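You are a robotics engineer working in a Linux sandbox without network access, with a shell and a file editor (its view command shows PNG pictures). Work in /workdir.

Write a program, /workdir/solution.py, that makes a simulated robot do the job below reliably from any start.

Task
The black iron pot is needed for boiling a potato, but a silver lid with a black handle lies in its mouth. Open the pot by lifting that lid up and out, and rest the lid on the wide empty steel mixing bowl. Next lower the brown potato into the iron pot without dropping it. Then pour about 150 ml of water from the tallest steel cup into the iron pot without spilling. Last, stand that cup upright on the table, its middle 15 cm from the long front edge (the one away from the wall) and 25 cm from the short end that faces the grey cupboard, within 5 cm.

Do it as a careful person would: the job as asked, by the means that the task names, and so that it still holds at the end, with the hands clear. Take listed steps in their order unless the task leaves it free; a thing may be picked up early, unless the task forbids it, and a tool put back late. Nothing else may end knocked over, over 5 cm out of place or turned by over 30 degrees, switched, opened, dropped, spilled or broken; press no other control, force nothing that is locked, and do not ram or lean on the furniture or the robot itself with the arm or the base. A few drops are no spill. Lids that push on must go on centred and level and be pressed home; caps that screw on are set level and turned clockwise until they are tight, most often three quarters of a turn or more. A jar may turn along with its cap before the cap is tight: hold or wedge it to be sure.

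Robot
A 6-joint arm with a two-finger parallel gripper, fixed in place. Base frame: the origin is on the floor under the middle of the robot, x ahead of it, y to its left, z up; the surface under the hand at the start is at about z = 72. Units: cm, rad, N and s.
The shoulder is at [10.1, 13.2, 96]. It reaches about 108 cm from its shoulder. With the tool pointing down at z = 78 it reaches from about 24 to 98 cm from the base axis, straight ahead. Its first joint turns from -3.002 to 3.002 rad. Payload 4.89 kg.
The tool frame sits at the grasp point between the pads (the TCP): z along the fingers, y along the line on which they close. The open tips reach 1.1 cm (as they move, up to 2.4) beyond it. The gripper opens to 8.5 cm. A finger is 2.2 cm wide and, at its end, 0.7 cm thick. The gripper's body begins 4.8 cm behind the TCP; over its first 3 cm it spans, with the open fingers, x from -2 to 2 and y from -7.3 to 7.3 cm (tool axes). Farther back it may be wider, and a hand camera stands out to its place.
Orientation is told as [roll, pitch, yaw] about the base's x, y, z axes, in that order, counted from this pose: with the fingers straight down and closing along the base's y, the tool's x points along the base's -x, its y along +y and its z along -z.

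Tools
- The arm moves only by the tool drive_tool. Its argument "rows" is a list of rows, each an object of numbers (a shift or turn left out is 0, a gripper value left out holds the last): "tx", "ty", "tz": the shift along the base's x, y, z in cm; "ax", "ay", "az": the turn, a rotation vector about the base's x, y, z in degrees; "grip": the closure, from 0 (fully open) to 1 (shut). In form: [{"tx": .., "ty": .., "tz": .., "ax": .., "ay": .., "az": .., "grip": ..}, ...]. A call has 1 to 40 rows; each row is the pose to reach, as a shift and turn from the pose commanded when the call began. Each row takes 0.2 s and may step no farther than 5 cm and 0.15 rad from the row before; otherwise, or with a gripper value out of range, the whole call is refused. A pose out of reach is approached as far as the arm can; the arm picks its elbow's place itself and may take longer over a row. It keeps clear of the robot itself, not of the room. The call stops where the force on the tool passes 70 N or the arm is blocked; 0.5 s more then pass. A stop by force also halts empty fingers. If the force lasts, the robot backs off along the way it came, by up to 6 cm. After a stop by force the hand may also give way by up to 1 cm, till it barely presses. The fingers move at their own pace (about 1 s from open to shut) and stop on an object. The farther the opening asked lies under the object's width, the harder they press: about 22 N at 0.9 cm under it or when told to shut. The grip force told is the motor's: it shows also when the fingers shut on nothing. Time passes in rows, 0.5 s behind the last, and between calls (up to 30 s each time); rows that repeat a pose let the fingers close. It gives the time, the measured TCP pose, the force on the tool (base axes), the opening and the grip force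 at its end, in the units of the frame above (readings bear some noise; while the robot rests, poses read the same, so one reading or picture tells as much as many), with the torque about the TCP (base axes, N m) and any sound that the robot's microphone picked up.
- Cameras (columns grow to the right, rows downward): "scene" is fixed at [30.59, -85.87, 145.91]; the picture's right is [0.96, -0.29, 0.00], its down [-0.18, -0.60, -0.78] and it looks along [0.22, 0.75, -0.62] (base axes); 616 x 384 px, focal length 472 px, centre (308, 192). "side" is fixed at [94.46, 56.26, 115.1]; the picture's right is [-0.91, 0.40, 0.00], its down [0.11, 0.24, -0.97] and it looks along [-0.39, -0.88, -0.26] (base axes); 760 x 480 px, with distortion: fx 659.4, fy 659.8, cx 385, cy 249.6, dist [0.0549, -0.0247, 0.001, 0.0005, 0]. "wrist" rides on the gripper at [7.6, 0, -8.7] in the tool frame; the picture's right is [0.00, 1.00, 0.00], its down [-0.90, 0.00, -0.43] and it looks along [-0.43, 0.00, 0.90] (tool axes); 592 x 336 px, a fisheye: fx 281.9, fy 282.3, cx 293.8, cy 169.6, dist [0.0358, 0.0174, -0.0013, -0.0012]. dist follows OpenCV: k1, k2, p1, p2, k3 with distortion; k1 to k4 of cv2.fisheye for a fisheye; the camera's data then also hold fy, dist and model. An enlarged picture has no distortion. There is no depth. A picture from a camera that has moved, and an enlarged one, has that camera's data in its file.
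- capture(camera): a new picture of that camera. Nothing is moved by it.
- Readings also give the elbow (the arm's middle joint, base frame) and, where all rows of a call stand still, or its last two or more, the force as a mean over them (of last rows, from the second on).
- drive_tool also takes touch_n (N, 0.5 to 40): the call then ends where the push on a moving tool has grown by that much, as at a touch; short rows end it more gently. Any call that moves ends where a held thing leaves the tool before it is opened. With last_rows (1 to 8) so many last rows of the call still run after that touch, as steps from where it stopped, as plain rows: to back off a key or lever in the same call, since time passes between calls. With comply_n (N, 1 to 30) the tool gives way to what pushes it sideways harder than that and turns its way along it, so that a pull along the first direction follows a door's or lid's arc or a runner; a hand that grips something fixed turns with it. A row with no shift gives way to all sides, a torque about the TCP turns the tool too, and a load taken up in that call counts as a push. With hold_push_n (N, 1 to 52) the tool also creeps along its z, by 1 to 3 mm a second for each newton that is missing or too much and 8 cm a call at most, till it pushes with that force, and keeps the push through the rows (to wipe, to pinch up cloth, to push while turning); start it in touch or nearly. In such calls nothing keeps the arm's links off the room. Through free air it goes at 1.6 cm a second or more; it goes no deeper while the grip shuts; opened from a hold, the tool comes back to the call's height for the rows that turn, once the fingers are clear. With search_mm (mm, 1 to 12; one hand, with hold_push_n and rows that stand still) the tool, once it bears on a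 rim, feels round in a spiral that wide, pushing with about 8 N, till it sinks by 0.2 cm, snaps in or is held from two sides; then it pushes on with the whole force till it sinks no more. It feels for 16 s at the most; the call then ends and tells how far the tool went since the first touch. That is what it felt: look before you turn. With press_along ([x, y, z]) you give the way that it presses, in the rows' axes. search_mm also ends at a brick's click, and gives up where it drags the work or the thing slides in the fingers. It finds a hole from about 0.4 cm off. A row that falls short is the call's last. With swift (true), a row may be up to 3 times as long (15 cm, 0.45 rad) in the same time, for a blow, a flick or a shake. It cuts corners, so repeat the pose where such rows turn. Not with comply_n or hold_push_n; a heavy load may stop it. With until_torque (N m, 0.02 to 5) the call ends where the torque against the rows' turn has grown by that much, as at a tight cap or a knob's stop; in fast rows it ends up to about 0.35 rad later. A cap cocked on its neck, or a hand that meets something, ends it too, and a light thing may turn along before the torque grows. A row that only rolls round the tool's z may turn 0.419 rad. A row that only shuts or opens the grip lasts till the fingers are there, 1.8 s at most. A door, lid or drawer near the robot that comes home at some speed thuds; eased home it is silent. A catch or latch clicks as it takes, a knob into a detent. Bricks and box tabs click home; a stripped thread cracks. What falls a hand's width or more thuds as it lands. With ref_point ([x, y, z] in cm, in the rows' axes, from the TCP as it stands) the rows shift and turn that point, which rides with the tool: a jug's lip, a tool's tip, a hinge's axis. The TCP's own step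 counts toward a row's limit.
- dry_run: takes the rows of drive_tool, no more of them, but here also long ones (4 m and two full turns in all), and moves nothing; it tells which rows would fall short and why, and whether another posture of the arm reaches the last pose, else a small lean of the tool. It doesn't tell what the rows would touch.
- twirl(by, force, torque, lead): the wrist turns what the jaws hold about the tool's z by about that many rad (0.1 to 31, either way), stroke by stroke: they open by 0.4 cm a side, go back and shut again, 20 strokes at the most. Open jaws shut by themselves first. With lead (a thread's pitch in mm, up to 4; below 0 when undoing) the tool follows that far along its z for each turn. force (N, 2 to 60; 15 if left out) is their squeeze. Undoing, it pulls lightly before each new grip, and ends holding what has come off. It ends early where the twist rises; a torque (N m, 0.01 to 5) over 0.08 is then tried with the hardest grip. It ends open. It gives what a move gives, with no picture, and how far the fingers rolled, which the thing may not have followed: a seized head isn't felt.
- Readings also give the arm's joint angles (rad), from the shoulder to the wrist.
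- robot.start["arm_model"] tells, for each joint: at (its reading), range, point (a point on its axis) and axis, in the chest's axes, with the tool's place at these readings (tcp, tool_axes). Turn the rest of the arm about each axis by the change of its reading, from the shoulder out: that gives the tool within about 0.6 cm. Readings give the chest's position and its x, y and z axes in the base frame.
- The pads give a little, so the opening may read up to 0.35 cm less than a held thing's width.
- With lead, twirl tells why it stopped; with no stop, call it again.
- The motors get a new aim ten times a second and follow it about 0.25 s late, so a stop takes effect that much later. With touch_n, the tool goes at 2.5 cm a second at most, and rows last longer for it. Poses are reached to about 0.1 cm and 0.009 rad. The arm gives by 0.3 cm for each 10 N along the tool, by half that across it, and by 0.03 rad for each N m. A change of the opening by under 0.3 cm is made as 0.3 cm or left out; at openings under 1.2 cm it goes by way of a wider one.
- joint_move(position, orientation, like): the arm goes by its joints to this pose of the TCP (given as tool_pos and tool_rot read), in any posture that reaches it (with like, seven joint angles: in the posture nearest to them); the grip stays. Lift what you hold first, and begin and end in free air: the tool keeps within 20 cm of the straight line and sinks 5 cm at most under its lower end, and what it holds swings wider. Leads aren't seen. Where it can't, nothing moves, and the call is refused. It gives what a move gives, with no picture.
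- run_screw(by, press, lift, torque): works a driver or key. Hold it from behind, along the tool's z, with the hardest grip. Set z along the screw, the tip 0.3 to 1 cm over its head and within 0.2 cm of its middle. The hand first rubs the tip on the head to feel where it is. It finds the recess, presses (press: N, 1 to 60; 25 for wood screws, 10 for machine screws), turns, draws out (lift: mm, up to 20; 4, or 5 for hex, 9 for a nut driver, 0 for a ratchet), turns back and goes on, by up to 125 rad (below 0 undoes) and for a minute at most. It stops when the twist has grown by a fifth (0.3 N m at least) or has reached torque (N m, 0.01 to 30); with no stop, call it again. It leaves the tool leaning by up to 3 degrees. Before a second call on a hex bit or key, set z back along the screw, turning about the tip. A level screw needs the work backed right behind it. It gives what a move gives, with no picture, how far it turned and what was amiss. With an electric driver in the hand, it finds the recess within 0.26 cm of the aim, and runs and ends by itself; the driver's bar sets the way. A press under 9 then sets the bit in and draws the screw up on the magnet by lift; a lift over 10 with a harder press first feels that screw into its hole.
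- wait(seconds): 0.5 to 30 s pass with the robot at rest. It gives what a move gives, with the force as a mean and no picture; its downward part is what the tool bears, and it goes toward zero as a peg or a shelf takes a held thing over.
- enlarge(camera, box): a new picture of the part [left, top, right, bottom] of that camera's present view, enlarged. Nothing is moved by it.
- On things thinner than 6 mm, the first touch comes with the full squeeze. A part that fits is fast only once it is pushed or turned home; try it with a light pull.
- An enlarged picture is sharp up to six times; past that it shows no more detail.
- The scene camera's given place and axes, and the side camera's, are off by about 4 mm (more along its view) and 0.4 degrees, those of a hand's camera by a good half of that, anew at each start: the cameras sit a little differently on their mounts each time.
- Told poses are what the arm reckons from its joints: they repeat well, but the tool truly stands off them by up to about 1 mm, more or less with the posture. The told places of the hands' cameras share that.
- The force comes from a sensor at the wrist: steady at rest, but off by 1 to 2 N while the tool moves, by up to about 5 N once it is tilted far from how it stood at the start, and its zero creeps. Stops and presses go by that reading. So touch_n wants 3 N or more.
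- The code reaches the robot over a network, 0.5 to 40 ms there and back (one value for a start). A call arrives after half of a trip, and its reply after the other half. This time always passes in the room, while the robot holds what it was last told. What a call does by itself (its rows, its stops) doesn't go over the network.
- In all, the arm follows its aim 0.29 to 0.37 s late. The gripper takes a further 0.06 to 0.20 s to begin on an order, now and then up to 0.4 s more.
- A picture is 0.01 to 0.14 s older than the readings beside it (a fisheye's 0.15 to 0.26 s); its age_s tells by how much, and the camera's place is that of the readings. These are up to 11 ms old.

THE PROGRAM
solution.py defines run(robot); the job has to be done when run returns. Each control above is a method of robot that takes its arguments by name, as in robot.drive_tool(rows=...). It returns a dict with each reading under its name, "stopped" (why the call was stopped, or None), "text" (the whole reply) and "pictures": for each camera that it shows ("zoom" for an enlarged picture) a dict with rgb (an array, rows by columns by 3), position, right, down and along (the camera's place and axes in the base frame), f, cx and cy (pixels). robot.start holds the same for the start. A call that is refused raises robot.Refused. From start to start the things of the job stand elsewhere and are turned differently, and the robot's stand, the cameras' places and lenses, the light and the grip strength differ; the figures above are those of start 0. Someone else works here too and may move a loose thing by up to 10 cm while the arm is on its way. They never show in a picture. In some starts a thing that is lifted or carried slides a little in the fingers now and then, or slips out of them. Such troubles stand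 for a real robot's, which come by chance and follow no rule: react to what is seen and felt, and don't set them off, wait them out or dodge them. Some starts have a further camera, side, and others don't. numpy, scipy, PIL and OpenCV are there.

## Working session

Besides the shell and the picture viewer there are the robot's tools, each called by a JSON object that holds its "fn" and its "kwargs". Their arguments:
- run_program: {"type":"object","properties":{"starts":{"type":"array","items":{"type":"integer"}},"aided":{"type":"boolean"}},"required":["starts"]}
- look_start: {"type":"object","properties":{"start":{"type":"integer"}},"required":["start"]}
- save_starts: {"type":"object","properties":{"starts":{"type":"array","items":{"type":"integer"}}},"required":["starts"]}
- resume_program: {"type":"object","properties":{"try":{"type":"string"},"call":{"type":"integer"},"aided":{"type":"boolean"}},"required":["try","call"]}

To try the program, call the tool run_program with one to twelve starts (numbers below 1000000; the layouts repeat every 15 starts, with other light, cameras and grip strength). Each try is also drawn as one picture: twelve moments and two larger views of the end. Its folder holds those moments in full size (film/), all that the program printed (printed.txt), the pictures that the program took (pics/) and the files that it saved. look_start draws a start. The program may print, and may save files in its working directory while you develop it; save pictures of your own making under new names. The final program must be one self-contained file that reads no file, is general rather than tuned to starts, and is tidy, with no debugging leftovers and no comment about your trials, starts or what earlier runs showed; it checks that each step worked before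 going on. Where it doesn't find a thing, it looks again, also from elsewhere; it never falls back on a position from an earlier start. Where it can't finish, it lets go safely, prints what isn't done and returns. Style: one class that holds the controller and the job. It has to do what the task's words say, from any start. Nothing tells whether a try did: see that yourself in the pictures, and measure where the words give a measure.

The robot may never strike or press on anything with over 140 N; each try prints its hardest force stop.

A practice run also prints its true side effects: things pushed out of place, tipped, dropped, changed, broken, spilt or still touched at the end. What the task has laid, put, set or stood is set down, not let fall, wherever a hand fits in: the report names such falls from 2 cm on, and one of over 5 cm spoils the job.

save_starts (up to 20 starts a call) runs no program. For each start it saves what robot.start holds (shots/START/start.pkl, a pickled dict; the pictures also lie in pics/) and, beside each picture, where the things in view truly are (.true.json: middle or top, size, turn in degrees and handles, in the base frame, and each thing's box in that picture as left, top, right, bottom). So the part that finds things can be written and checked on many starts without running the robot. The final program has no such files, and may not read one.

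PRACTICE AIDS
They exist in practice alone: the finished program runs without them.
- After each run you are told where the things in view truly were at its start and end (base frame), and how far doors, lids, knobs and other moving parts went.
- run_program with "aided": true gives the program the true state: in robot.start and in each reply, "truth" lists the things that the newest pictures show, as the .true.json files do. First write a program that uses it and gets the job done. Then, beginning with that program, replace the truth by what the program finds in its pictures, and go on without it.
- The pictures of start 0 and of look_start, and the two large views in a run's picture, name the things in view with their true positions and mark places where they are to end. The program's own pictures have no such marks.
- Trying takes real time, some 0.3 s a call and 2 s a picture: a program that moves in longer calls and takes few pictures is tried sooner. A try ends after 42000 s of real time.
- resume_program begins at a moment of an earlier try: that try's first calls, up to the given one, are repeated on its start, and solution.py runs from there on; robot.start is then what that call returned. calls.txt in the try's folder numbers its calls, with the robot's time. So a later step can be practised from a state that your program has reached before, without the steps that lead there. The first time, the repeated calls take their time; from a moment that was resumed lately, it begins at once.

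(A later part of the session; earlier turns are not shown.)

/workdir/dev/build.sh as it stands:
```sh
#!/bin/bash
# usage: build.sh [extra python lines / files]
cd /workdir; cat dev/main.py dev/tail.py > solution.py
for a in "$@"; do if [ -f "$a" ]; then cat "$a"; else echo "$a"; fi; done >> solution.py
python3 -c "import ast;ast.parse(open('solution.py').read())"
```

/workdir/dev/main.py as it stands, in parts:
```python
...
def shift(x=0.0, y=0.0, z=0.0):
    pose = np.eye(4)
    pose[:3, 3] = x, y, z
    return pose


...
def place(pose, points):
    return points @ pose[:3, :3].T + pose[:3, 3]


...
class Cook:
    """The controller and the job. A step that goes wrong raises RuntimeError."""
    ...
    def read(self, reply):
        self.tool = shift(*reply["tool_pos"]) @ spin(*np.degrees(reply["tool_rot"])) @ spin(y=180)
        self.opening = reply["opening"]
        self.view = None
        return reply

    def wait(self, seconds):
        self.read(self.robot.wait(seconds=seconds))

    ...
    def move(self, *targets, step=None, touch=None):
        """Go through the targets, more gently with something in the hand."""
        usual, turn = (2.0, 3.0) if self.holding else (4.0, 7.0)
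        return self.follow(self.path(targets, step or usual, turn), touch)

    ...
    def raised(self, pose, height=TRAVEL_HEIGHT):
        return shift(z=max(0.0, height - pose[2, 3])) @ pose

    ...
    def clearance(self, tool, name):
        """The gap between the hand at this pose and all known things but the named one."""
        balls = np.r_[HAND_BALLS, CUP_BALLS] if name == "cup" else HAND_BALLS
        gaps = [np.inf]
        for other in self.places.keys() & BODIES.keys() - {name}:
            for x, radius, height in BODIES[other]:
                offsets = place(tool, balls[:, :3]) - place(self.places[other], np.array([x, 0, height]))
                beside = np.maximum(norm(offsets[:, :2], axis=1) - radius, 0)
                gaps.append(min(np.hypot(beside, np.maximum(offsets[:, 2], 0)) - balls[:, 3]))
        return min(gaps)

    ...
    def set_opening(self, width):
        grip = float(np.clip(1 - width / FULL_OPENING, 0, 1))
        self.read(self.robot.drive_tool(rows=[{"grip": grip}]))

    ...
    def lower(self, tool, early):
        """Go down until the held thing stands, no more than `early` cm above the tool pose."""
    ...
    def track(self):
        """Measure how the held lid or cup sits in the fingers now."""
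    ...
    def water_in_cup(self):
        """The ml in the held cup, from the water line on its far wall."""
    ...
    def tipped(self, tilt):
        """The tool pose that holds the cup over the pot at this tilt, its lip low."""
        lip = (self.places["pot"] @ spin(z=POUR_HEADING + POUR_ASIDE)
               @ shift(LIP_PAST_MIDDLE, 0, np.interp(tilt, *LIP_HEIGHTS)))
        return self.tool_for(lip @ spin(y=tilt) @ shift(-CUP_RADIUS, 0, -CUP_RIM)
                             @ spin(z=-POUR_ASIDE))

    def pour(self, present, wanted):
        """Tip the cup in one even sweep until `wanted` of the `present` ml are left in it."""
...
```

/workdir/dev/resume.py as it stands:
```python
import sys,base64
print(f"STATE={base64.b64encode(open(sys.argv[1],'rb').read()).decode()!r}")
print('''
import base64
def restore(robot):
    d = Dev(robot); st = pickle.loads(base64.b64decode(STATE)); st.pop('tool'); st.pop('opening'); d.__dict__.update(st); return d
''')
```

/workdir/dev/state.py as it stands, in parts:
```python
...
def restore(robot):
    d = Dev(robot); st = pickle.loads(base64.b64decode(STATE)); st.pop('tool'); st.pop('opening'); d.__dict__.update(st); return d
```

```bash
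cd /workdir; ls runs/026_start4404/*.pkl; python3 dev/resume.py runs/026_start4404/state114.pkl > dev/state.py
cat > dev/exp.py <<'E'
POURING=True
def run(robot):
    d = restore(robot)
    def f(): d.wait(0.6); d.wait(1.0); return d.robot.last['contact_force'][2]
    def weigh(tag, n=24):
        home = d.taken_at
        d.move(d.raised(d.tool, home[2,3]+14), shift(z=14)@home); d.track(); d.move(shift(z=3)@home)
        d.lower(home, 1.2); home = d.tool.copy(); out=[]
        d.holding=None
        for k in range(n):
            d.set_opening(8.5); a=f()
            d.set_opening(0); d.move(shift(z=2.0)@home, shift(z=1.2)@home, step=0.5); b=f()
            d.move(shift(z=0.1)@home, step=0.3); out+=[a,b]
        d.set_opening(8.5); out.append(f()); out=np.array(out); d.set_opening(0); d.holding='cup'
        w=(out[0:-2:2]+out[2::2])/2-out[1::2]
        d.track()
        try: ml = d.water_in_cup()
        except RuntimeError: ml = 0
        print(tag, 'camera ml', round(ml), 'N', round(w.mean(),3), '+-', round(w.std()/np.sqrt(n-1),3)); print(out, flush=True)
        d.move(shift(z=14)@d.tool, step=1.5); d.track()
        d.move(d.raised(d.tipped(0), d.tool[2,3]), d.tipped(0)); d.track()
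        return ml
    ml = weigh('full')
    Cook.pour(d, ml, ml-150); d.track(); d.move(d.tipped(0)); print('after', d.water_in_cup())
    ml = weigh('poured')
    Cook.pour(d, ml, 1); d.track(); d.move(d.tipped(0))
    weigh('empty')
E
dev/build.sh dev/state.py dev/exp.py
```

```text
runs/026_start4404/log.pkl
runs/026_start4404/state113.pklTraceback (most recent call last):
  File "/workdir/dev/resume.py", line 2, in <module>
    print(f"STATE={base64.b64encode(open(sys.argv[1],'rb').read()).decode()!r}")
                                    ~~~~^^^^^^^^^^^^^^^^^^
FileNotFoundError: [Errno 2] No such file or directory: 'runs/026_start4404/state114.pkl'
```

{"fn": "resume_program", "kwargs": {"try": "026_start4404", "call": 114}}

```text
start 4404: the program crashed; ended at 166 s after 0 calls; force stops 0; side effects: water cup tipped; water cup is still touched; picture: runs/030_start4404/film.png
truly, at the start (base frame, cm): small cooker lid middle [65.8, -11.1, 80.4], turned -90.0 degrees; steel mixing bowl middle [60.5, -33.9, 75.1], turned 48.0 degrees; potato middle [43.1, -11.6, 74.6], turned -87.0 degrees; black iron pot middle [65.8, -6.5, 76.4], turned -90.0 degrees; steel water cup middle [86.0, -31.0, 77.6], turned -90.0 degrees; cooking table top [58.5, 13.4, 72.0], turned -90.0 degrees; soya chunk middle [61.3, 9.0, 72.9], turned -148.0 degrees; soya chunk middle [63.9, 9.6, 72.8], turned 108.0 degrees; open soya chunk packet middle [63.5, 10.4, 73.4]; soya chunk middle [65.7, 9.8, 72.9], turned 11.0 degrees; soya chunk middle [61.9, 11.8, 72.8], turned -171.0 degrees; soya chunk middle [63.9, 11.7, 72.7], turned 52.0 degrees
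truly, at the end (base frame, cm): small cooker lid middle [57.0, -38.2, 80.4], turned -128.0 degrees; steel mixing bowl middle [60.5, -33.9, 75.1], turned 48.0 degrees; potato middle [64.7, -7.2, 75.0], turned -34.0 degrees; black iron pot middle [65.8, -6.5, 76.4], turned -90.0 degrees; steel water cup middle [63.4, -9.4, 87.1], turned -47.0 degrees; cooking table top [58.5, 13.4, 72.0], turned -90.0 degrees; soya chunk middle [61.3, 9.0, 72.9], turned -148.0 degrees; soya chunk middle [63.9, 9.6, 72.8], turned 108.0 degrees; soya chunk middle [65.7, 9.8, 72.9], turned 11.0 degrees; open soya chunk packet middle [63.5, 10.4, 73.4]; soya chunk middle [59.7, 9.9, 72.7], turned -88.0 degrees; soya chunk middle [68.8, 10.5, 73.0], turned -77.0 degrees; soya chunk middle [63.9, 11.7, 72.7], turned 52.0 degrees; soya chunk middle [61.9, 11.8, 72.8], turned -171.0 degrees; soya chunk middle [67.1, 11.5, 72.8], turned -47.0 degrees; bowl of soapy water middle [86.0, -18.0, 74.3], turned -90.0 degrees
Traceback (most recent call last):
  File "solution.py", line 939, in run
    d = restore(robot)
        ^^^^^^^
NameError: name 'restore' is not defined
```

```bash
cd /workdir; python3 dev/resume.py runs/026_start4404/state113.pkl > dev/state.py; dev/build.sh dev/state.py dev/exp.py; tail -c 300 solution.py
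```

```text
ove(d.raised(d.tipped(0), d.tool[2,3]), d.tipped(0)); d.track()
        return ml
    ml = weigh('full')
    Cook.pour(d, ml, ml-150); d.track(); d.move(d.tipped(0)); print('after', d.water_in_cup())
    ml = weigh('poured')
    Cook.pour(d, ml, 1); d.track(); d.move(d.tipped(0))
    weigh('empty')
```

{"fn": "resume_program", "kwargs": {"try": "026_start4404", "call": 113}}

```text
start 4404: the program ran to its end; ended at 1129 s after 644 calls; force stops 0; side effects: water cup is still touched; picture: runs/031_start4404/film.png
truly, at the start (base frame, cm): small cooker lid middle [65.8, -11.1, 80.4], turned -90.0 degrees; steel mixing bowl middle [60.5, -33.9, 75.1], turned 48.0 degrees; potato middle [43.1, -11.6, 74.6], turned -87.0 degrees; black iron pot middle [65.8, -6.5, 76.4], turned -90.0 degrees; steel water cup middle [86.0, -31.0, 77.6], turned -90.0 degrees; cooking table top [58.5, 13.4, 72.0], turned -90.0 degrees; soya chunk middle [61.3, 9.0, 72.9], turned -148.0 degrees; soya chunk middle [63.9, 9.6, 72.8], turned 108.0 degrees; open soya chunk packet middle [63.5, 10.4, 73.4]; soya chunk middle [65.7, 9.8, 72.9], turned 11.0 degrees; soya chunk middle [61.9, 11.8, 72.8], turned -171.0 degrees; soya chunk middle [63.9, 11.7, 72.7], turned 52.0 degrees
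truly, at the end (base frame, cm): small cooker lid middle [57.0, -38.2, 80.4], turned -128.0 degrees; steel mixing bowl middle [60.5, -33.9, 75.1], turned 48.0 degrees; potato middle [64.7, -7.2, 75.0], turned -34.0 degrees; black iron pot middle [65.8, -6.5, 76.4], turned -90.0 degrees; steel water cup middle [64.9, -7.5, 87.8], turned -55.0 degrees; cooking table top [58.5, 13.4, 72.0], turned -90.0 degrees; soya chunk middle [63.4, 9.6, 72.8], turned 104.0 degrees; open soya chunk packet middle [63.4, 10.6, 73.4]; soya chunk middle [60.5, 10.2, 72.9], turned -91.0 degrees; soya chunk middle [65.4, 11.3, 72.9], turned 8.0 degrees; soya chunk middle [67.8, 11.6, 72.8], turned -114.0 degrees; soya chunk middle [61.9, 12.0, 72.8], turned 174.0 degrees; soya chunk middle [63.8, 12.3, 72.7], turned 59.0 degrees; bowl of soapy water middle [86.0, -18.0, 74.3], turned -90.0 degrees; gas hose middle [75.2, 5.3, 65.1]; steel turner middle [87.1, 6.3, 72.1], turned 51.0 degrees
truly, parts that move: lighter plunger slides from 0 (shut) to 12 (open) mm: -0 at the start, -0 to -0 on the way, -0 at the end; socket switch turns from -10 (shut) to 10 (open) degrees: 10 at the start, 10 to 10 on the way, 10 at the end
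full camera ml 245 N 3.323 +- 0.089
[ 0.2 -2.3  0.1 -3.4  0.8 -3.1  0.3 -3.2  0.1 -3.3  0.3 -3.1  0.5 -2.9  1.1 -3.2  0.2 -2.8  0.7 -2.9 -0.3 -2.9  0.4 -2.8  0.3 -3.1  0.4 -3.5  0.4 -3.   0.4 -2.8  0.1
 -3.2  0.3 -2.7  0.  -2.3 -0.1 -2.7  0.4 -3.3  0.7 -3.2 -0.3 -3.3  0.1 -3.7  0.1]
after 91.40751928192277
poured camera ml 97 N 1.954 +- 0.05
[ 0.2 -1.6  0.  -2.1  0.3 -1.7  0.5 -2.1  0.2 -1.6 -0.1 -1.8  0.2 -1.9  0.1 -1.8  0.  -2.1 -0.2 -1.6  0.  -1.8 -0.3 -1.9  0.1 -2.1  0.1 -2.  -0.2 -2.1  0.3 -1.8  0.
 -2.   0.2 -1.6  0.1 -1.9  0.1 -1.7  0.7 -2.  -0.4 -1.7  0.  -2.3 -0.1 -1.8  0.4]
empty camera ml 69 N 0.998 +- 0.089
[-0.1 -1.  -0.2 -1.   0.  -1.3  0.2 -1.4 -0.4 -0.9  0.  -1.9 -0.4 -1.1 -0.3 -0.6  0.1 -0.8  0.  -1.5  0.2 -1.1 -0.2 -0.7 -0.6 -1.3  0.1 -1.2  0.1 -0.7 -0.2 -1.   0.3
 -1.3  0.4 -1.1 -0.3 -0.3  0.4 -1.   0.3 -1.5 -0.4 -1.1 -0.5 -0.6 -0.4 -1.2  0.4]
```

```bash
cd /workdir; for f in runs/0{1[5-9],2[0-6]}_*/log.txt; do echo -n "$(dirname $f | xargs basename): "; grep -o 'WATER [0-9]*' $f | awk '{printf "%s ", $2}'; echo; done | awk 'NF>1' | column -c 200
python3 - <<'E'
import ast,re
src=open('/workdir/dev/main.py').read()
t=ast.parse(src)
names=[n.id for a in t.body if isinstance(a,ast.Assign) for x in a.targets for n in ast.walk(x) if isinstance(n,ast.Name)]
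names+=[n.name for n in ast.walk(t) if isinstance(n,ast.FunctionDef)]
print([n for n in names if len(re.findall(r'\b'+n+r'\b',src))<2])
E
python3 -m pyflakes dev/main.py 2>&1 | head
```

```text
['__init__']
python3.13: No module named pyflakesbash: column: command not found
```

```bash
cd /workdir; for f in runs/0*/log.txt; do echo -n "$(dirname $f | xargs basename): "; grep -o 'WATER [0-9]*' $f | awk '{printf "%s ", $2}'; echo; done | awk 'NF>1' | tr '\n' '|'
```

```text
012_start5: 233 230 230 233 |013_start0: 247 123 96 |013_start4: 192 108 37 |014_start0: 93 |015_start301: 222 218 220 220 |015_start302: 214 212 212 215 |015_start303: 215 214 210 215 |015_start306: 209 207 210 207 |015_start307: 220 220 217 218 |015_start308: 207 209 207 207 |015_start309: 212 214 212 210 |015_start310: 248 245 243 247 |015_start311: 214 207 207 209 |015_start312: 240 238 238 240 |015_start313: 200 200 202 199 |015_start314: 212 210 210 210 |016_start4101: 242 91 |016_start4202: 214 66 |016_start4303: 222 75 |016_start4404: 252 172 88 |016_start4505: 212 53 |016_start4606: 233 84 |022_start600: 197 |022_start601: 223 |022_start602: 222 |022_start603: 197 |022_start604: 218 |022_start605: 250 |022_start606: 210 |022_start607: 228 |022_start608: 242 |022_start609: 200 199 |022_start610: 204 |022_start611: 215 |024_start615: 238 |024_start616: 204 |024_start618: 194 |024_start620: 230 |024_start623: 204 |024_start625: 253 |026_start0: 247 97 |026_start4: 192 42 |026_start4404: 252 103 |026_start5: 233 82 |027_start4404: 103 |031_start4404: 245 91 97 69 |
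```

```bash
cd /workdir; python3 - <<'E'
p='dev/main.py'; s=open(p).read()
old='''                offsets = place(tool, balls[:, :3]) - place(self.places[other], np.array([x, 0, height]))
'''
new='''                top = place(self.places[other], np.array([x, 0, height]))
                offsets = place(tool, balls[:, :3]) - top
'''
assert old in s; open(p,'w').write(s.replace(old,new))
import random
random.seed(11)
ns=[random.randrange(1000,66000)*15+k for k in range(15)]; random.shuffle(ns); print(ns,[n%15 for n in ns])
E
cp dev/main.py solution.py; awk 'length>100' solution.py; python3 -c "import ast;ast.parse(open('solution.py').read())"; grep -n "open(\|pickle\|truth" solution.py; md5sum solution.py
```

```text
[196527, 782960, 805273, 857328, 472746, 514223, 459705, 201686, 923539, 518234, 866056, 565277, 855549, 592420, 459172] [12, 5, 13, 3, 6, 8, 0, 11, 4, 14, 1, 2, 9, 10, 7]
b1773a5c8d869ece124f24c6442d27da  solution.py
```

{"fn": "run_program", "kwargs": {"starts": [196527,782960,805273,857328,472746,514223,459705,201686]}}

```text
start 196527: the program ran to its end; ended at 203 s after 138 calls; force stops 0; side effects: none; picture: runs/032_start196527/film.png
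truly, at the start (base frame, cm): small cooker lid middle [65.8, -6.1, 80.4], turned -90.0 degrees; steel mixing bowl middle [56.4, -31.5, 75.1], turned 93.0 degrees; potato middle [31.7, -11.7, 74.6], turned -150.0 degrees; black iron pot middle [65.8, -1.5, 76.4], turned -90.0 degrees; steel water cup middle [86.0, -26.0, 77.6], turned -90.0 degrees; cooking table top [58.5, 18.4, 72.0], turned -90.0 degrees
truly, at the end (base frame, cm): small cooker lid middle [53.2, -35.7, 80.4], turned -128.0 degrees; steel mixing bowl middle [56.4, -31.5, 75.1], turned 93.0 degrees; potato middle [65.3, -2.3, 75.0], turned 147.0 degrees; black iron pot middle [65.8, -1.5, 76.4], turned -90.0 degrees; steel water cup middle [38.1, -30.9, 77.6], turned -157.0 degrees; cooking table top [58.5, 18.4, 72.0], turned -90.0 degrees; steel teaspoon middle [62.8, -44.4, 72.2], turned -165.0 degrees; scrubbing brush middle [61.0, -51.0, 73.7], turned -10.0 degrees
truly, parts that move: lighter plunger slides from 0 (shut) to 12 (open) mm: -0 at the start, -0 to -0 on the way, -0 at the end; socket switch turns from -10 (shut) to 10 (open) degrees: 10 at the start, 10 to 10 on the way, 10 at the end
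The job is done: about 151 of the cup's 248 ml were poured.

start 782960: the program ran to its end; ended at 201 s after 134 calls; force stops 0; side effects: none; picture: runs/032_start782960/film.png
truly, at the start (base frame, cm): small cooker lid middle [65.8, -11.1, 80.4], turned -90.0 degrees; steel mixing bowl middle [51.1, -35.8, 75.1], turned -177.0 degrees; potato middle [28.3, -30.3, 74.6], turned -139.0 degrees; black iron pot middle [65.8, -6.5, 76.4], turned -90.0 degrees; steel water cup middle [86.0, -31.0, 77.6], turned -90.0 degrees; cooking table top [58.5, 13.4, 72.0], turned -90.0 degrees
truly, at the end (base frame, cm): small cooker lid middle [47.9, -40.1, 80.4], turned -128.0 degrees; steel mixing bowl middle [51.1, -35.8, 75.1], turned -177.0 degrees; potato middle [65.4, -7.3, 75.0], turned 146.0 degrees; black iron pot middle [65.8, -6.5, 76.4], turned -90.0 degrees; steel water cup middle [36.7, -34.8, 77.6], turned -139.0 degrees; cooking table top [58.5, 13.4, 72.0], turned -90.0 degrees; steel teaspoon middle [62.8, -49.4, 72.2], turned -165.0 degrees
truly, parts that move: lighter plunger slides from 0 (shut) to 12 (open) mm: -0 at the start, -0 to -0 on the way, -0 at the end; socket switch turns from -10 (shut) to 10 (open) degrees: 10 at the start, 10 to 10 on the way, 10 at the end
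The job is done: about 155 of the cup's 217 ml were poured.

start 805273: the program ran to its end; ended at 203 s after 134 calls; force stops 0; side effects: none; picture: runs/032_start805273/film.png
truly, at the start (base frame, cm): small cooker lid middle [65.8, -11.1, 80.4], turned -90.0 degrees; steel mixing bowl middle [59.2, -34.0, 75.1], turned -92.0 degrees; potato middle [31.6, -32.4, 74.6], turned -71.0 degrees; black iron pot middle [65.8, -6.5, 76.4], turned -90.0 degrees; steel water cup middle [86.0, -31.0, 77.6], turned -90.0 degrees; cooking table top [58.5, 13.4, 72.0], turned -90.0 degrees; soya chunk middle [61.3, 9.1, 72.9], turned -148.0 degrees; soya chunk middle [59.7, 9.9, 72.7], turned -88.0 degrees; soya chunk middle [63.9, 9.6, 72.8], turned 108.0 degrees; open soya chunk packet middle [63.5, 10.4, 73.4]; soya chunk middle [65.7, 9.8, 72.9], turned 11.0 degrees; soya chunk middle [61.9, 11.8, 72.8], turned -171.0 degrees; soya chunk middle [63.9, 11.7, 72.7], turned 52.0 degrees; soya chunk middle [68.8, 10.5, 73.0], turned -77.0 degrees
truly, at the end (base frame, cm): small cooker lid middle [55.9, -38.3, 80.4], turned -128.0 degrees; steel mixing bowl middle [59.2, -34.0, 75.1], turned -92.0 degrees; potato middle [64.7, -7.1, 75.0], turned -36.0 degrees; black iron pot middle [65.8, -6.5, 76.4], turned -90.0 degrees; steel water cup middle [38.1, -36.0, 77.6], turned -154.0 degrees; steel teaspoon middle [62.8, -49.4, 72.2], turned -165.0 degrees; scrubbing brush middle [61.0, -56.0, 73.7], turned -10.0 degrees
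truly, parts that move: lighter plunger slides from 0 (shut) to 12 (open) mm: -0 at the start, -0 to -0 on the way, -0 at the end; socket switch turns from -10 (shut) to 10 (open) degrees: 10 at the start, 10 to 10 on the way, 10 at the end
The job is done: about 153 of the cup's 227 ml were poured.

start 857328: the program ran to its end; ended at 202 s after 134 calls; force stops 0; side effects: none; picture: runs/032_start857328/film.png
truly, at the start (base frame, cm): small cooker lid middle [65.8, -11.1, 80.4], turned -90.0 degrees; steel mixing bowl middle [54.9, -34.1, 75.1], turned 157.0 degrees; potato middle [35.4, -2.0, 74.6], turned -41.0 degrees; black iron pot middle [65.8, -6.5, 76.4], turned -90.0 degrees; steel water cup middle [86.0, -31.0, 77.6], turned -90.0 degrees; cooking table top [58.5, 13.4, 72.0], turned -90.0 degrees; blue jar lid middle [64.8, 26.1, 83.8], turned -90.0 degrees; soya chunk middle [59.7, 9.9, 72.7], turned -88.0 degrees; turmeric jar middle [64.8, 26.1, 78.1], turned -90.0 degrees; open soya chunk packet middle [63.5, 10.4, 73.4]; soya chunk middle [61.3, 9.0, 72.9], turned -148.0 degrees; soya chunk middle [61.9, 11.8, 72.8], turned -171.0 degrees; soya chunk middle [63.9, 9.6, 72.8], turned 108.0 degrees; soya chunk middle [63.9, 11.7, 72.7], turned 52.0 degrees; soya chunk middle [65.7, 9.8, 72.9], turned 11.0 degrees; soya chunk middle [67.1, 11.5, 72.8], turned -47.0 degrees
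truly, at the end (base frame, cm): small cooker lid middle [51.6, -38.3, 80.4], turned -128.0 degrees; steel mixing bowl middle [54.9, -34.1, 75.1], turned 157.0 degrees; potato middle [64.7, -7.1, 75.0], turned -35.0 degrees; black iron pot middle [65.8, -6.5, 76.4], turned -90.0 degrees; steel water cup middle [38.0, -35.9, 77.6], turned -154.0 degrees; cooking table top [58.5, 13.4, 72.0], turned -90.0 degrees; steel teaspoon middle [62.8, -49.4, 72.2], turned -165.0 degrees; scrubbing brush middle [61.0, -56.0, 73.7], turned -10.0 degrees
truly, parts that move: lighter plunger slides from 0 (shut) to 12 (open) mm: -0 at the start, -0 to -0 on the way, -0 at the end; socket switch turns from -10 (shut) to 10 (open) degrees: 10 at the start, 10 to 10 on the way, 10 at the end
The job is done: about 153 of the cup's 228 ml were poured.

start 472746: the program ran to its end; ended at 201 s after 134 calls; force stops 0; side effects: none; picture: runs/032_start472746/film.png
truly, at the start (base frame, cm): small cooker lid middle [60.8, -6.1, 80.4], turned -90.0 degrees; steel mixing bowl middle [49.7, -30.4, 75.1], turned 159.0 degrees; potato middle [28.1, -28.0, 74.6], turned -49.0 degrees; black iron pot middle [60.8, -1.5, 76.4], turned -90.0 degrees; steel water cup middle [81.0, -26.0, 77.6], turned -90.0 degrees; cooking table top [53.5, 18.4, 72.0], turned -90.0 degrees
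truly, at the end (base frame, cm): small cooker lid middle [46.4, -34.7, 80.4], turned -128.0 degrees; steel mixing bowl middle [49.7, -30.4, 75.1], turned 159.0 degrees; potato middle [59.7, -2.1, 75.0], turned -36.0 degrees; black iron pot middle [60.8, -1.5, 76.4], turned -90.0 degrees; steel water cup middle [33.1, -31.1, 77.6], turned -157.0 degrees; cooking table top [53.5, 18.4, 72.0], turned -90.0 degrees; steel teaspoon middle [57.8, -44.4, 72.2], turned -165.0 degrees; scrubbing brush middle [56.0, -51.0, 73.7], turned -10.0 degrees
truly, parts that move: lighter plunger slides from 0 (shut) to 12 (open) mm: -0 at the start, -0 to -0 on the way, -0 at the end; socket switch turns from -10 (shut) to 10 (open) degrees: 10 at the start, 10 to 10 on the way, 10 at the end
The job is done: about 151 of the cup's 194 ml were poured.

start 514223: the program ran to its end; ended at 211 s after 137 calls; force stops 0; side effects: none; picture: runs/032_start514223/film.png
truly, at the start (base frame, cm): small cooker lid middle [70.8, -6.1, 80.4], turned -90.0 degrees; steel mixing bowl middle [60.7, -24.0, 75.1], turned 7.0 degrees; potato middle [36.2, 3.8, 74.6], turned 63.0 degrees; black iron pot middle [70.8, -1.5, 76.4], turned -90.0 degrees; steel water cup middle [89.2, -27.3, 77.6], turned 5.0 degrees; cooking table top [63.5, 18.4, 72.0], turned -90.0 degrees
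truly, at the end (base frame, cm): small cooker lid middle [57.2, -28.3, 80.4], turned -127.0 degrees; steel mixing bowl middle [60.7, -24.0, 75.1], turned 7.0 degrees; potato middle [70.6, -2.4, 75.0], turned 146.0 degrees; black iron pot middle [70.8, -1.5, 76.4], turned -90.0 degrees; steel water cup middle [43.1, -31.0, 77.6], turned -62.0 degrees; cooking table top [63.5, 18.4, 72.0], turned -90.0 degrees; steel teaspoon middle [67.8, -44.4, 72.2], turned -165.0 degrees; scrubbing brush middle [66.0, -51.0, 73.7], turned -10.0 degrees
truly, parts that move: lighter plunger slides from 0 (shut) to 12 (open) mm: -0 at the start, -0 to -0 on the way, -0 at the end; socket switch turns from -10 (shut) to 10 (open) degrees: 10 at the start, 10 to 10 on the way, 10 at the end
The job is done: about 150 of the cup's 240 ml were poured.

start 459705: the program ran to its end; ended at 208 s after 134 calls; force stops 0; side effects: none; picture: runs/032_start459705/film.png
truly, at the start (base frame, cm): small cooker lid middle [65.8, -11.1, 80.4], turned -90.0 degrees; steel mixing bowl middle [63.4, -29.7, 75.1], turned -2.0 degrees; potato middle [41.7, -38.3, 74.6], turned 91.0 degrees; black iron pot middle [65.8, -6.5, 76.4], turned -90.0 degrees; steel water cup middle [86.0, -31.0, 77.6], turned -90.0 degrees; cooking table top [58.5, 13.4, 72.0], turned -90.0 degrees; blue jar lid middle [64.8, 26.1, 83.8], turned -90.0 degrees; power key middle [74.4, 30.3, 89.8], slid to -0.0 (shut 0.0, open 0.2); turmeric jar middle [64.8, 26.1, 78.1], turned -90.0 degrees; soya chunk middle [61.9, 11.8, 72.8], turned -171.0 degrees; soya chunk middle [61.3, 9.1, 72.9], turned -148.0 degrees; open soya chunk packet middle [63.5, 10.4, 73.4]; soya chunk middle [63.9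, 11.7, 72.7], turned 52.0 degrees; eggshell half middle [57.9, 30.9, 73.2], turned -150.0 degrees; soya chunk middle [63.9, 9.6, 72.8], turned 108.0 degrees; soya chunk middle [65.7, 9.8, 72.9], turned 11.0 degrees
truly, at the end (base frame, cm): small cooker lid middle [60.1, -34.0, 80.4], turned -128.0 degrees; steel mixing bowl middle [63.4, -29.7, 75.1], turned -1.0 degrees; potato middle [65.3, -7.3, 75.0], turned 147.0 degrees; black iron pot middle [65.8, -6.5, 76.4], turned -90.0 degrees; steel water cup middle [38.0, -35.9, 77.6], turned -143.0 degrees; cooking table top [58.5, 13.4, 72.0], turned -90.0 degrees; steel teaspoon middle [62.8, -49.4, 72.2], turned -165.0 degrees; scrubbing brush middle [61.0, -56.0, 73.7], turned -10.0 degrees
truly, parts that move: power key slides from 0 (shut) to 2 (open) mm: -0 at the start, -0 to -0 on the way, -0 at the end; lighter plunger slides from 0 (shut) to 12 (open) mm: -0 at the start, -0 to -0 on the way, -0 at the end; socket switch turns from -10 (shut) to 10 (open) degrees: 10 at the start, 10 to 10 on the way, 10 at the end
The job is done: about 151 of the cup's 247 ml were poured.

start 201686: the program ran to its end; ended at 206 s after 138 calls; force stops 0; side effects: none; picture: runs/032_start201686/film.png
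truly, at the start (base frame, cm): small cooker lid middle [65.8, -6.1, 80.4], turned -90.0 degrees; steel mixing bowl middle [61.4, -28.4, 75.1], turned 12.0 degrees; potato middle [29.8, -21.2, 74.6], turned 149.0 degrees; black iron pot middle [65.8, -1.5, 76.4], turned -90.0 degrees; steel water cup middle [86.0, -26.0, 77.6], turned -90.0 degrees; cooking table top [58.5, 18.4, 72.0], turned -90.0 degrees; blue jar lid middle [64.8, 31.1, 83.8], turned -90.0 degrees; soya chunk middle [61.3, 14.0, 72.9], turned -148.0 degrees; open soya chunk packet middle [63.5, 15.4, 73.4]; soya chunk middle [61.9, 16.8, 72.8], turned -171.0 degrees; soya chunk middle [63.9, 14.6, 72.8], turned 108.0 degrees; soya chunk middle [63.9, 16.7, 72.7], turned 52.0 degrees; soya chunk middle [65.7, 14.8, 72.9], turned 11.0 degrees; soya chunk middle [67.1, 16.5, 72.8], turned -47.0 degrees; power key middle [74.4, 35.3, 89.8], slid to -0.0 (shut 0.0, open 0.2); soya chunk middle [68.8, 15.5, 73.0], turned -77.0 degrees
truly, at the end (base frame, cm): small cooker lid middle [58.3, -32.7, 80.4], turned -128.0 degrees; steel mixing bowl middle [61.4, -28.4, 75.1], turned 12.0 degrees; potato middle [65.2, -2.4, 75.0], turned 146.0 degrees; black iron pot middle [65.8, -1.5, 76.4], turned -90.0 degrees; steel water cup middle [38.1, -31.1, 77.6], turned -158.0 degrees; steel teaspoon middle [62.8, -44.4, 72.2], turned -165.0 degrees; scrubbing brush middle [61.0, -51.0, 73.7], turned -10.0 degrees
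truly, parts that move: power key slides from 0 (shut) to 2 (open) mm: -0 at the start, -0 to -0 on the way, -0 at the end; lighter plunger slides from 0 (shut) to 12 (open) mm: -0 at the start, -0 to -0 on the way, -0 at the end; socket switch turns from -10 (shut) to 10 (open) degrees: 10 at the start, 10 to 10 on the way, 10 at the end
The job is done: about 155 of the cup's 247 ml were poured.
```

View /workdir/runs/032_start782960/film.png

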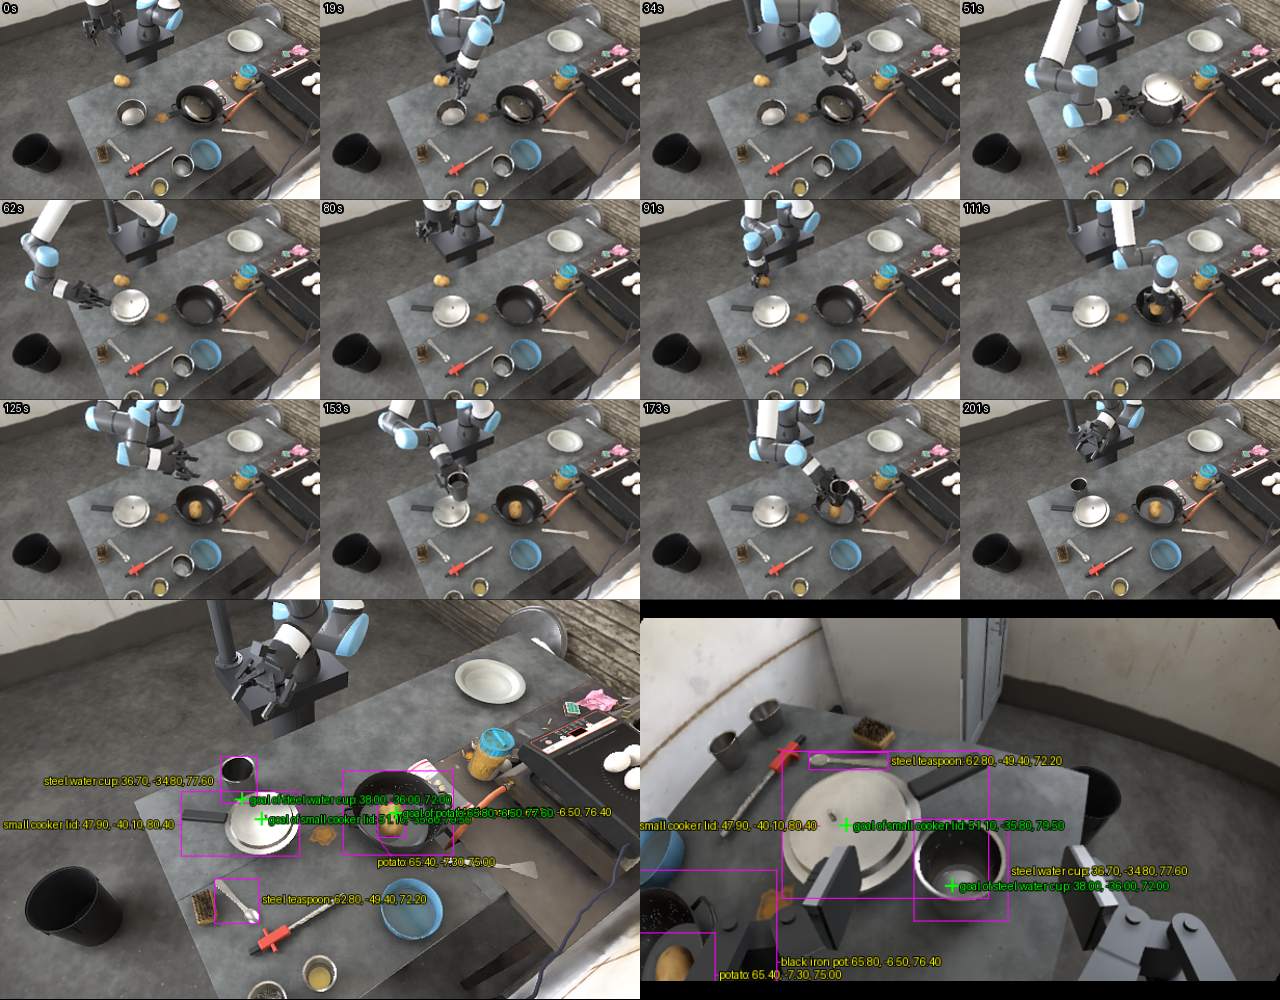

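{"fn": "run_program", "kwargs": {"starts": [923539,518234,866056,565277,855549,592420,459172]}}

```text
start 923539: the program ran to its end; ended at 207 s after 134 calls; force stops 0; side effects: none; picture: runs/033_start923539/film.png
truly, at the start (base frame, cm): small cooker lid middle [65.8, -11.1, 80.4], turned -90.0 degrees; steel mixing bowl middle [57.3, -31.7, 75.1], turned 177.0 degrees; potato middle [26.4, -26.8, 74.6], turned 77.0 degrees; black iron pot middle [65.8, -6.5, 76.4], turned -90.0 degrees; steel water cup middle [86.0, -31.0, 77.6], turned -90.0 degrees; cooking table top [58.5, 13.4, 72.0], turned -90.0 degrees
truly, at the end (base frame, cm): small cooker lid middle [54.0, -35.8, 80.4], turned -128.0 degrees; steel mixing bowl middle [57.3, -31.7, 75.1], turned 177.0 degrees; potato middle [65.2, -7.3, 75.0], turned 147.0 degrees; black iron pot middle [65.8, -6.5, 76.4], turned -90.0 degrees; steel water cup middle [38.1, -35.9, 77.6], turned -154.0 degrees; cooking table top [58.5, 13.4, 72.0], turned -90.0 degrees; steel teaspoon middle [62.8, -49.4, 72.2], turned -165.0 degrees; scrubbing brush middle [61.0, -56.0, 73.7], turned -10.0 degrees
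truly, parts that move: lighter plunger slides from 0 (shut) to 12 (open) mm: -0 at the start, -0 to -0 on the way, -0 at the end; socket switch turns from -10 (shut) to 10 (open) degrees: 10 at the start, 10 to 10 on the way, 10 at the end
The job is done: about 149 of the cup's 204 ml were poured.

start 518234: the program ran to its end; ended at 202 s after 138 calls; force stops 0; side effects: none; picture: runs/033_start518234/film.png
truly, at the start (base frame, cm): small cooker lid middle [65.8, -6.1, 80.4], turned -90.0 degrees; steel mixing bowl middle [58.8, -30.6, 75.1], turned 73.0 degrees; potato middle [45.5, 4.5, 74.6], turned -169.0 degrees; black iron pot middle [65.8, -1.5, 76.4], turned -90.0 degrees; steel water cup middle [86.0, -26.0, 77.6], turned -90.0 degrees; cooking table top [58.5, 18.4, 72.0], turned -90.0 degrees
truly, at the end (base frame, cm): small cooker lid middle [55.2, -34.9, 80.4], turned -128.0 degrees; steel mixing bowl middle [58.8, -30.6, 75.1], turned 73.0 degrees; potato middle [65.2, -2.4, 75.0], turned 146.0 degrees; black iron pot middle [65.8, -1.5, 76.4], turned -90.0 degrees; steel water cup middle [37.9, -31.1, 77.6], turned -158.0 degrees; steel teaspoon middle [62.8, -44.4, 72.2], turned -165.0 degrees; scrubbing brush middle [61.0, -51.0, 73.7], turned -10.0 degrees
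truly, parts that move: lighter plunger slides from 0 (shut) to 12 (open) mm: -0 at the start, -0 to -0 on the way, -0 at the end; socket switch turns from -10 (shut) to 10 (open) degrees: 10 at the start, 10 to 10 on the way, 10 at the end
The job is done: about 157 of the cup's 223 ml were poured.

start 866056: the program ran to its end; ended at 204 s after 134 calls; force stops 0; side effects: none; picture: runs/033_start866056/film.png
truly, at the start (base frame, cm): small cooker lid middle [65.8, -11.1, 80.4], turned -90.0 degrees; steel mixing bowl middle [58.5, -33.1, 75.1], turned 166.0 degrees; potato middle [40.7, -13.4, 74.6], turned -167.0 degrees; black iron pot middle [65.8, -6.5, 76.4], turned -90.0 degrees; steel water cup middle [86.0, -31.0, 77.6], turned -90.0 degrees; cooking table top [58.5, 13.4, 72.0], turned -90.0 degrees; blue jar lid middle [64.8, 26.1, 83.8], turned -90.0 degrees; power key middle [74.4, 30.3, 89.8], slid to -0.0 (shut 0.0, open 0.2); plus key middle [75.3, 34.3, 90.0], slid to -0.0 (shut 0.0, open 0.2); turmeric jar middle [64.8, 26.1, 78.1], turned -90.0 degrees; minus key middle [75.9, 43.3, 90.0], slid to -0.0 (shut 0.0, open 0.2); black gas knob middle [71.1, 35.8, 79.5], turned to 0.0 degrees (shut 0.0, open 160.0); eggshell half middle [57.9, 30.9, 73.2], turned -150.0 degrees; eggshell half middle [61.3, 34.3, 73.2], turned 160.0 degrees; soya chunk middle [61.9, 11.8, 72.8], turned -171.0 degrees; egg middle [87.4, 34.8, 92.7], turned 169.0 degrees
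truly, at the end (base frame, cm): small cooker lid middle [54.9, -37.4, 80.4], turned -127.0 degrees; steel mixing bowl middle [58.5, -33.1, 75.1], turned 166.0 degrees; potato middle [65.4, -7.4, 75.0], turned 146.0 degrees; black iron pot middle [65.8, -6.5, 76.4], turned -90.0 degrees; steel water cup middle [37.9, -35.9, 77.6], turned -155.0 degrees; steel teaspoon middle [62.8, -49.4, 72.2], turned -165.0 degrees; scrubbing brush middle [61.0, -56.0, 73.7], turned -10.0 degrees
truly, parts that move: power key slides from 0 (shut) to 2 (open) mm: -0 at the start, -0 to -0 on the way, -0 at the end; plus key slides from 0 (shut) to 2 (open) mm: -0 at the start, -0 to -0 on the way, -0 at the end; minus key slides from 0 (shut) to 2 (open) mm: -0 at the start, -0 to -0 on the way, -0 at the end; black gas knob turns from 0 (shut) to 160 (open) degrees: 0 at the start, 0 to 0 on the way, 0 at the end; lighter plunger slides from 0 (shut) to 12 (open) mm: -0 at the start, -0 to -0 on the way, -0 at the end; socket switch turns from -10 (shut) to 10 (open) degrees: 10 at the start, 10 to 10 on the way, 10 at the end
The job is done: about 152 of the cup's 248 ml were poured.

start 565277: the program ran to its end; ended at 205 s after 134 calls; force stops 0; side effects: none; picture: runs/033_start565277/film.png
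truly, at the start (base frame, cm): small cooker lid middle [65.8, -16.1, 80.4], turned -90.0 degrees; steel mixing bowl middle [59.0, -40.2, 75.1], turned 88.0 degrees; potato middle [42.8, -35.1, 74.6], turned -58.0 degrees; black iron pot middle [65.8, -11.5, 76.4], turned -90.0 degrees; steel water cup middle [86.0, -36.0, 77.6], turned -90.0 degrees; cooking table top [58.5, 8.4, 72.0], turned -90.0 degrees
truly, at the end (base frame, cm): small cooker lid middle [55.7, -44.6, 80.4], turned -128.0 degrees; steel mixing bowl middle [59.0, -40.2, 75.1], turned 88.0 degrees; potato middle [64.7, -12.1, 75.0], turned -36.0 degrees; black iron pot middle [65.8, -11.5, 76.4], turned -90.0 degrees; steel water cup middle [38.0, -41.0, 77.6], turned -151.0 degrees; cooking table top [58.5, 8.4, 72.0], turned -90.0 degrees; steel teaspoon middle [62.8, -54.4, 72.2], turned -165.0 degrees; scrubbing brush middle [61.0, -61.0, 73.7], turned -10.0 degrees
truly, parts that move: lighter plunger slides from 0 (shut) to 12 (open) mm: -0 at the start, -0 to -0 on the way, -0 at the end; socket switch turns from -10 (shut) to 10 (open) degrees: 10 at the start, 10 to 10 on the way, 10 at the end
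The job is done: about 153 of the cup's 237 ml were poured.

start 855549: the program ran to its end; ended at 205 s after 134 calls; force stops 0; side effects: none; picture: runs/033_start855549/film.png
truly, at the start (base frame, cm): small cooker lid middle [65.8, -11.1, 80.4], turned -90.0 degrees; steel mixing bowl middle [60.5, -33.9, 75.1], turned 48.0 degrees; potato middle [43.1, -11.6, 74.6], turned -87.0 degrees; black iron pot middle [65.8, -6.5, 76.4], turned -90.0 degrees; steel water cup middle [86.0, -31.0, 77.6], turned -90.0 degrees; cooking table top [58.5, 13.4, 72.0], turned -90.0 degrees; bowl of soapy water middle [86.0, -18.0, 74.3], turned -90.0 degrees; soya chunk middle [61.3, 9.0, 72.9], turned -148.0 degrees; soya chunk middle [63.9, 9.6, 72.8], turned 108.0 degrees; open soya chunk packet middle [63.5, 10.4, 73.4]; soya chunk middle [65.7, 9.8, 72.9], turned 11.0 degrees; soya chunk middle [59.7, 9.9, 72.7], turned -88.0 degrees; soya chunk middle [68.8, 10.5, 73.0], turned -77.0 degrees; soya chunk middle [61.9, 11.8, 72.8], turned -171.0 degrees; soya chunk middle [63.9, 11.7, 72.7], turned 52.0 degrees; soya chunk middle [67.1, 11.5, 72.8], turned -47.0 degrees
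truly, at the end (base frame, cm): small cooker lid middle [57.3, -38.2, 80.4], turned -127.0 degrees; steel mixing bowl middle [60.5, -33.9, 75.1], turned 48.0 degrees; potato middle [64.7, -7.1, 75.0], turned -34.0 degrees; black iron pot middle [65.8, -6.5, 76.4], turned -90.0 degrees; steel water cup middle [38.0, -35.9, 77.6], turned -154.0 degrees; cooking table top [58.5, 13.4, 72.0], turned -90.0 degrees; steel teaspoon middle [62.8, -49.4, 72.2], turned -165.0 degrees; scrubbing brush middle [61.0, -56.0, 73.7], turned -10.0 degrees
truly, parts that move: lighter plunger slides from 0 (shut) to 12 (open) mm: -0 at the start, -0 to -0 on the way, -0 at the end; socket switch turns from -10 (shut) to 10 (open) degrees: 10 at the start, 10 to 10 on the way, 10 at the end
The job is done: about 153 of the cup's 197 ml were poured.

start 592420: the program ran to its end; ended at 221 s after 151 calls; force stops 0; side effects: none; picture: runs/033_start592420/film.png
truly, at the start (base frame, cm): small cooker lid middle [70.8, -11.1, 80.4], turned -90.0 degrees; steel mixing bowl middle [68.0, -37.0, 75.1], turned -90.0 degrees; potato middle [54.1, -23.2, 74.6], turned -96.0 degrees; black iron pot middle [70.8, -6.5, 76.4], turned -90.0 degrees; steel water cup middle [94.2, -31.8, 77.6], turned 160.0 degrees; cooking table top [63.5, 13.4, 72.0], turned -90.0 degrees; blue jar lid middle [69.8, 26.1, 83.8], turned -90.0 degrees; power key middle [79.4, 30.3, 89.8], slid to -0.0 (shut 0.0, open 0.2); turmeric jar middle [69.8, 26.1, 78.1], turned -90.0 degrees
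truly, at the end (base frame, cm): small cooker lid middle [64.7, -41.5, 80.4], turned -128.0 degrees; steel mixing bowl middle [68.0, -37.0, 75.1], turned -90.0 degrees; potato middle [69.9, -7.2, 75.0], turned -36.0 degrees; black iron pot middle [70.8, -6.5, 76.4], turned -90.0 degrees; steel water cup middle [43.1, -36.0, 77.6], turned 95.0 degrees; cooking table top [63.5, 13.4, 72.0], turned -90.0 degrees; steel teaspoon middle [67.8, -49.4, 72.2], turned -165.0 degrees; scrubbing brush middle [66.0, -56.0, 73.7], turned -10.0 degrees
truly, parts that move: power key slides from 0 (shut) to 2 (open) mm: -0 at the start, -0 to -0 on the way, -0 at the end; lighter plunger slides from 0 (shut) to 12 (open) mm: -0 at the start, -0 to -0 on the way, -0 at the end; socket switch turns from -10 (shut) to 10 (open) degrees: 10 at the start, 10 to 10 on the way, 10 at the end
The job is done: about 156 of the cup's 202 ml were poured.

start 459172: the program ran to its end; ended at 204 s after 138 calls; force stops 0; side effects: none; picture: runs/033_start459172/film.png
truly, at the start (base frame, cm): small cooker lid middle [65.8, -6.1, 80.4], turned -90.0 degrees; steel mixing bowl middle [60.2, -28.6, 75.1], turned -90.0 degrees; potato middle [40.8, -4.9, 74.6], turned 172.0 degrees; black iron pot middle [65.8, -1.5, 76.4], turned -90.0 degrees; steel water cup middle [86.0, -26.0, 77.6], turned -90.0 degrees; cooking table top [58.5, 18.4, 72.0], turned -90.0 degrees; blue jar lid middle [64.8, 31.1, 83.8], turned -90.0 degrees; power key middle [74.4, 35.3, 89.8], slid to -0.0 (shut 0.0, open 0.2); turmeric jar middle [64.8, 31.1, 78.1], turned -90.0 degrees; soya chunk middle [61.9, 16.8, 72.8], turned -171.0 degrees; soya chunk middle [61.3, 14.1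, 72.9], turned -148.0 degrees; open soya chunk packet middle [63.5, 15.4, 73.4]; eggshell half middle [57.9, 35.9, 73.2], turned -150.0 degrees; soya chunk middle [63.9, 16.7, 72.7], turned 52.0 degrees; soya chunk middle [63.9, 14.6, 72.8], turned 108.0 degrees; soya chunk middle [65.7, 14.8, 72.9], turned 11.0 degrees
truly, at the end (base frame, cm): small cooker lid middle [57.0, -32.9, 80.4], turned -128.0 degrees; steel mixing bowl middle [60.2, -28.6, 75.1], turned -90.0 degrees; potato middle [65.3, -2.4, 75.0], turned 147.0 degrees; black iron pot middle [65.8, -1.5, 76.4], turned -90.0 degrees; steel water cup middle [38.1, -31.0, 77.6], turned -158.0 degrees; steel teaspoon middle [62.8, -44.4, 72.2], turned -165.0 degrees; scrubbing brush middle [61.0, -51.0, 73.7], turned -10.0 degrees
truly, parts that move: power key slides from 0 (shut) to 2 (open) mm: -0 at the start, -0 to -0 on the way, -0 at the end; lighter plunger slides from 0 (shut) to 12 (open) mm: -0 at the start, -0 to -0 on the way, -0 at the end; socket switch turns from -10 (shut) to 10 (open) degrees: 10 at the start, 10 to 10 on the way, 10 at the end
The job is done: about 155 of the cup's 235 ml were poured.
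```

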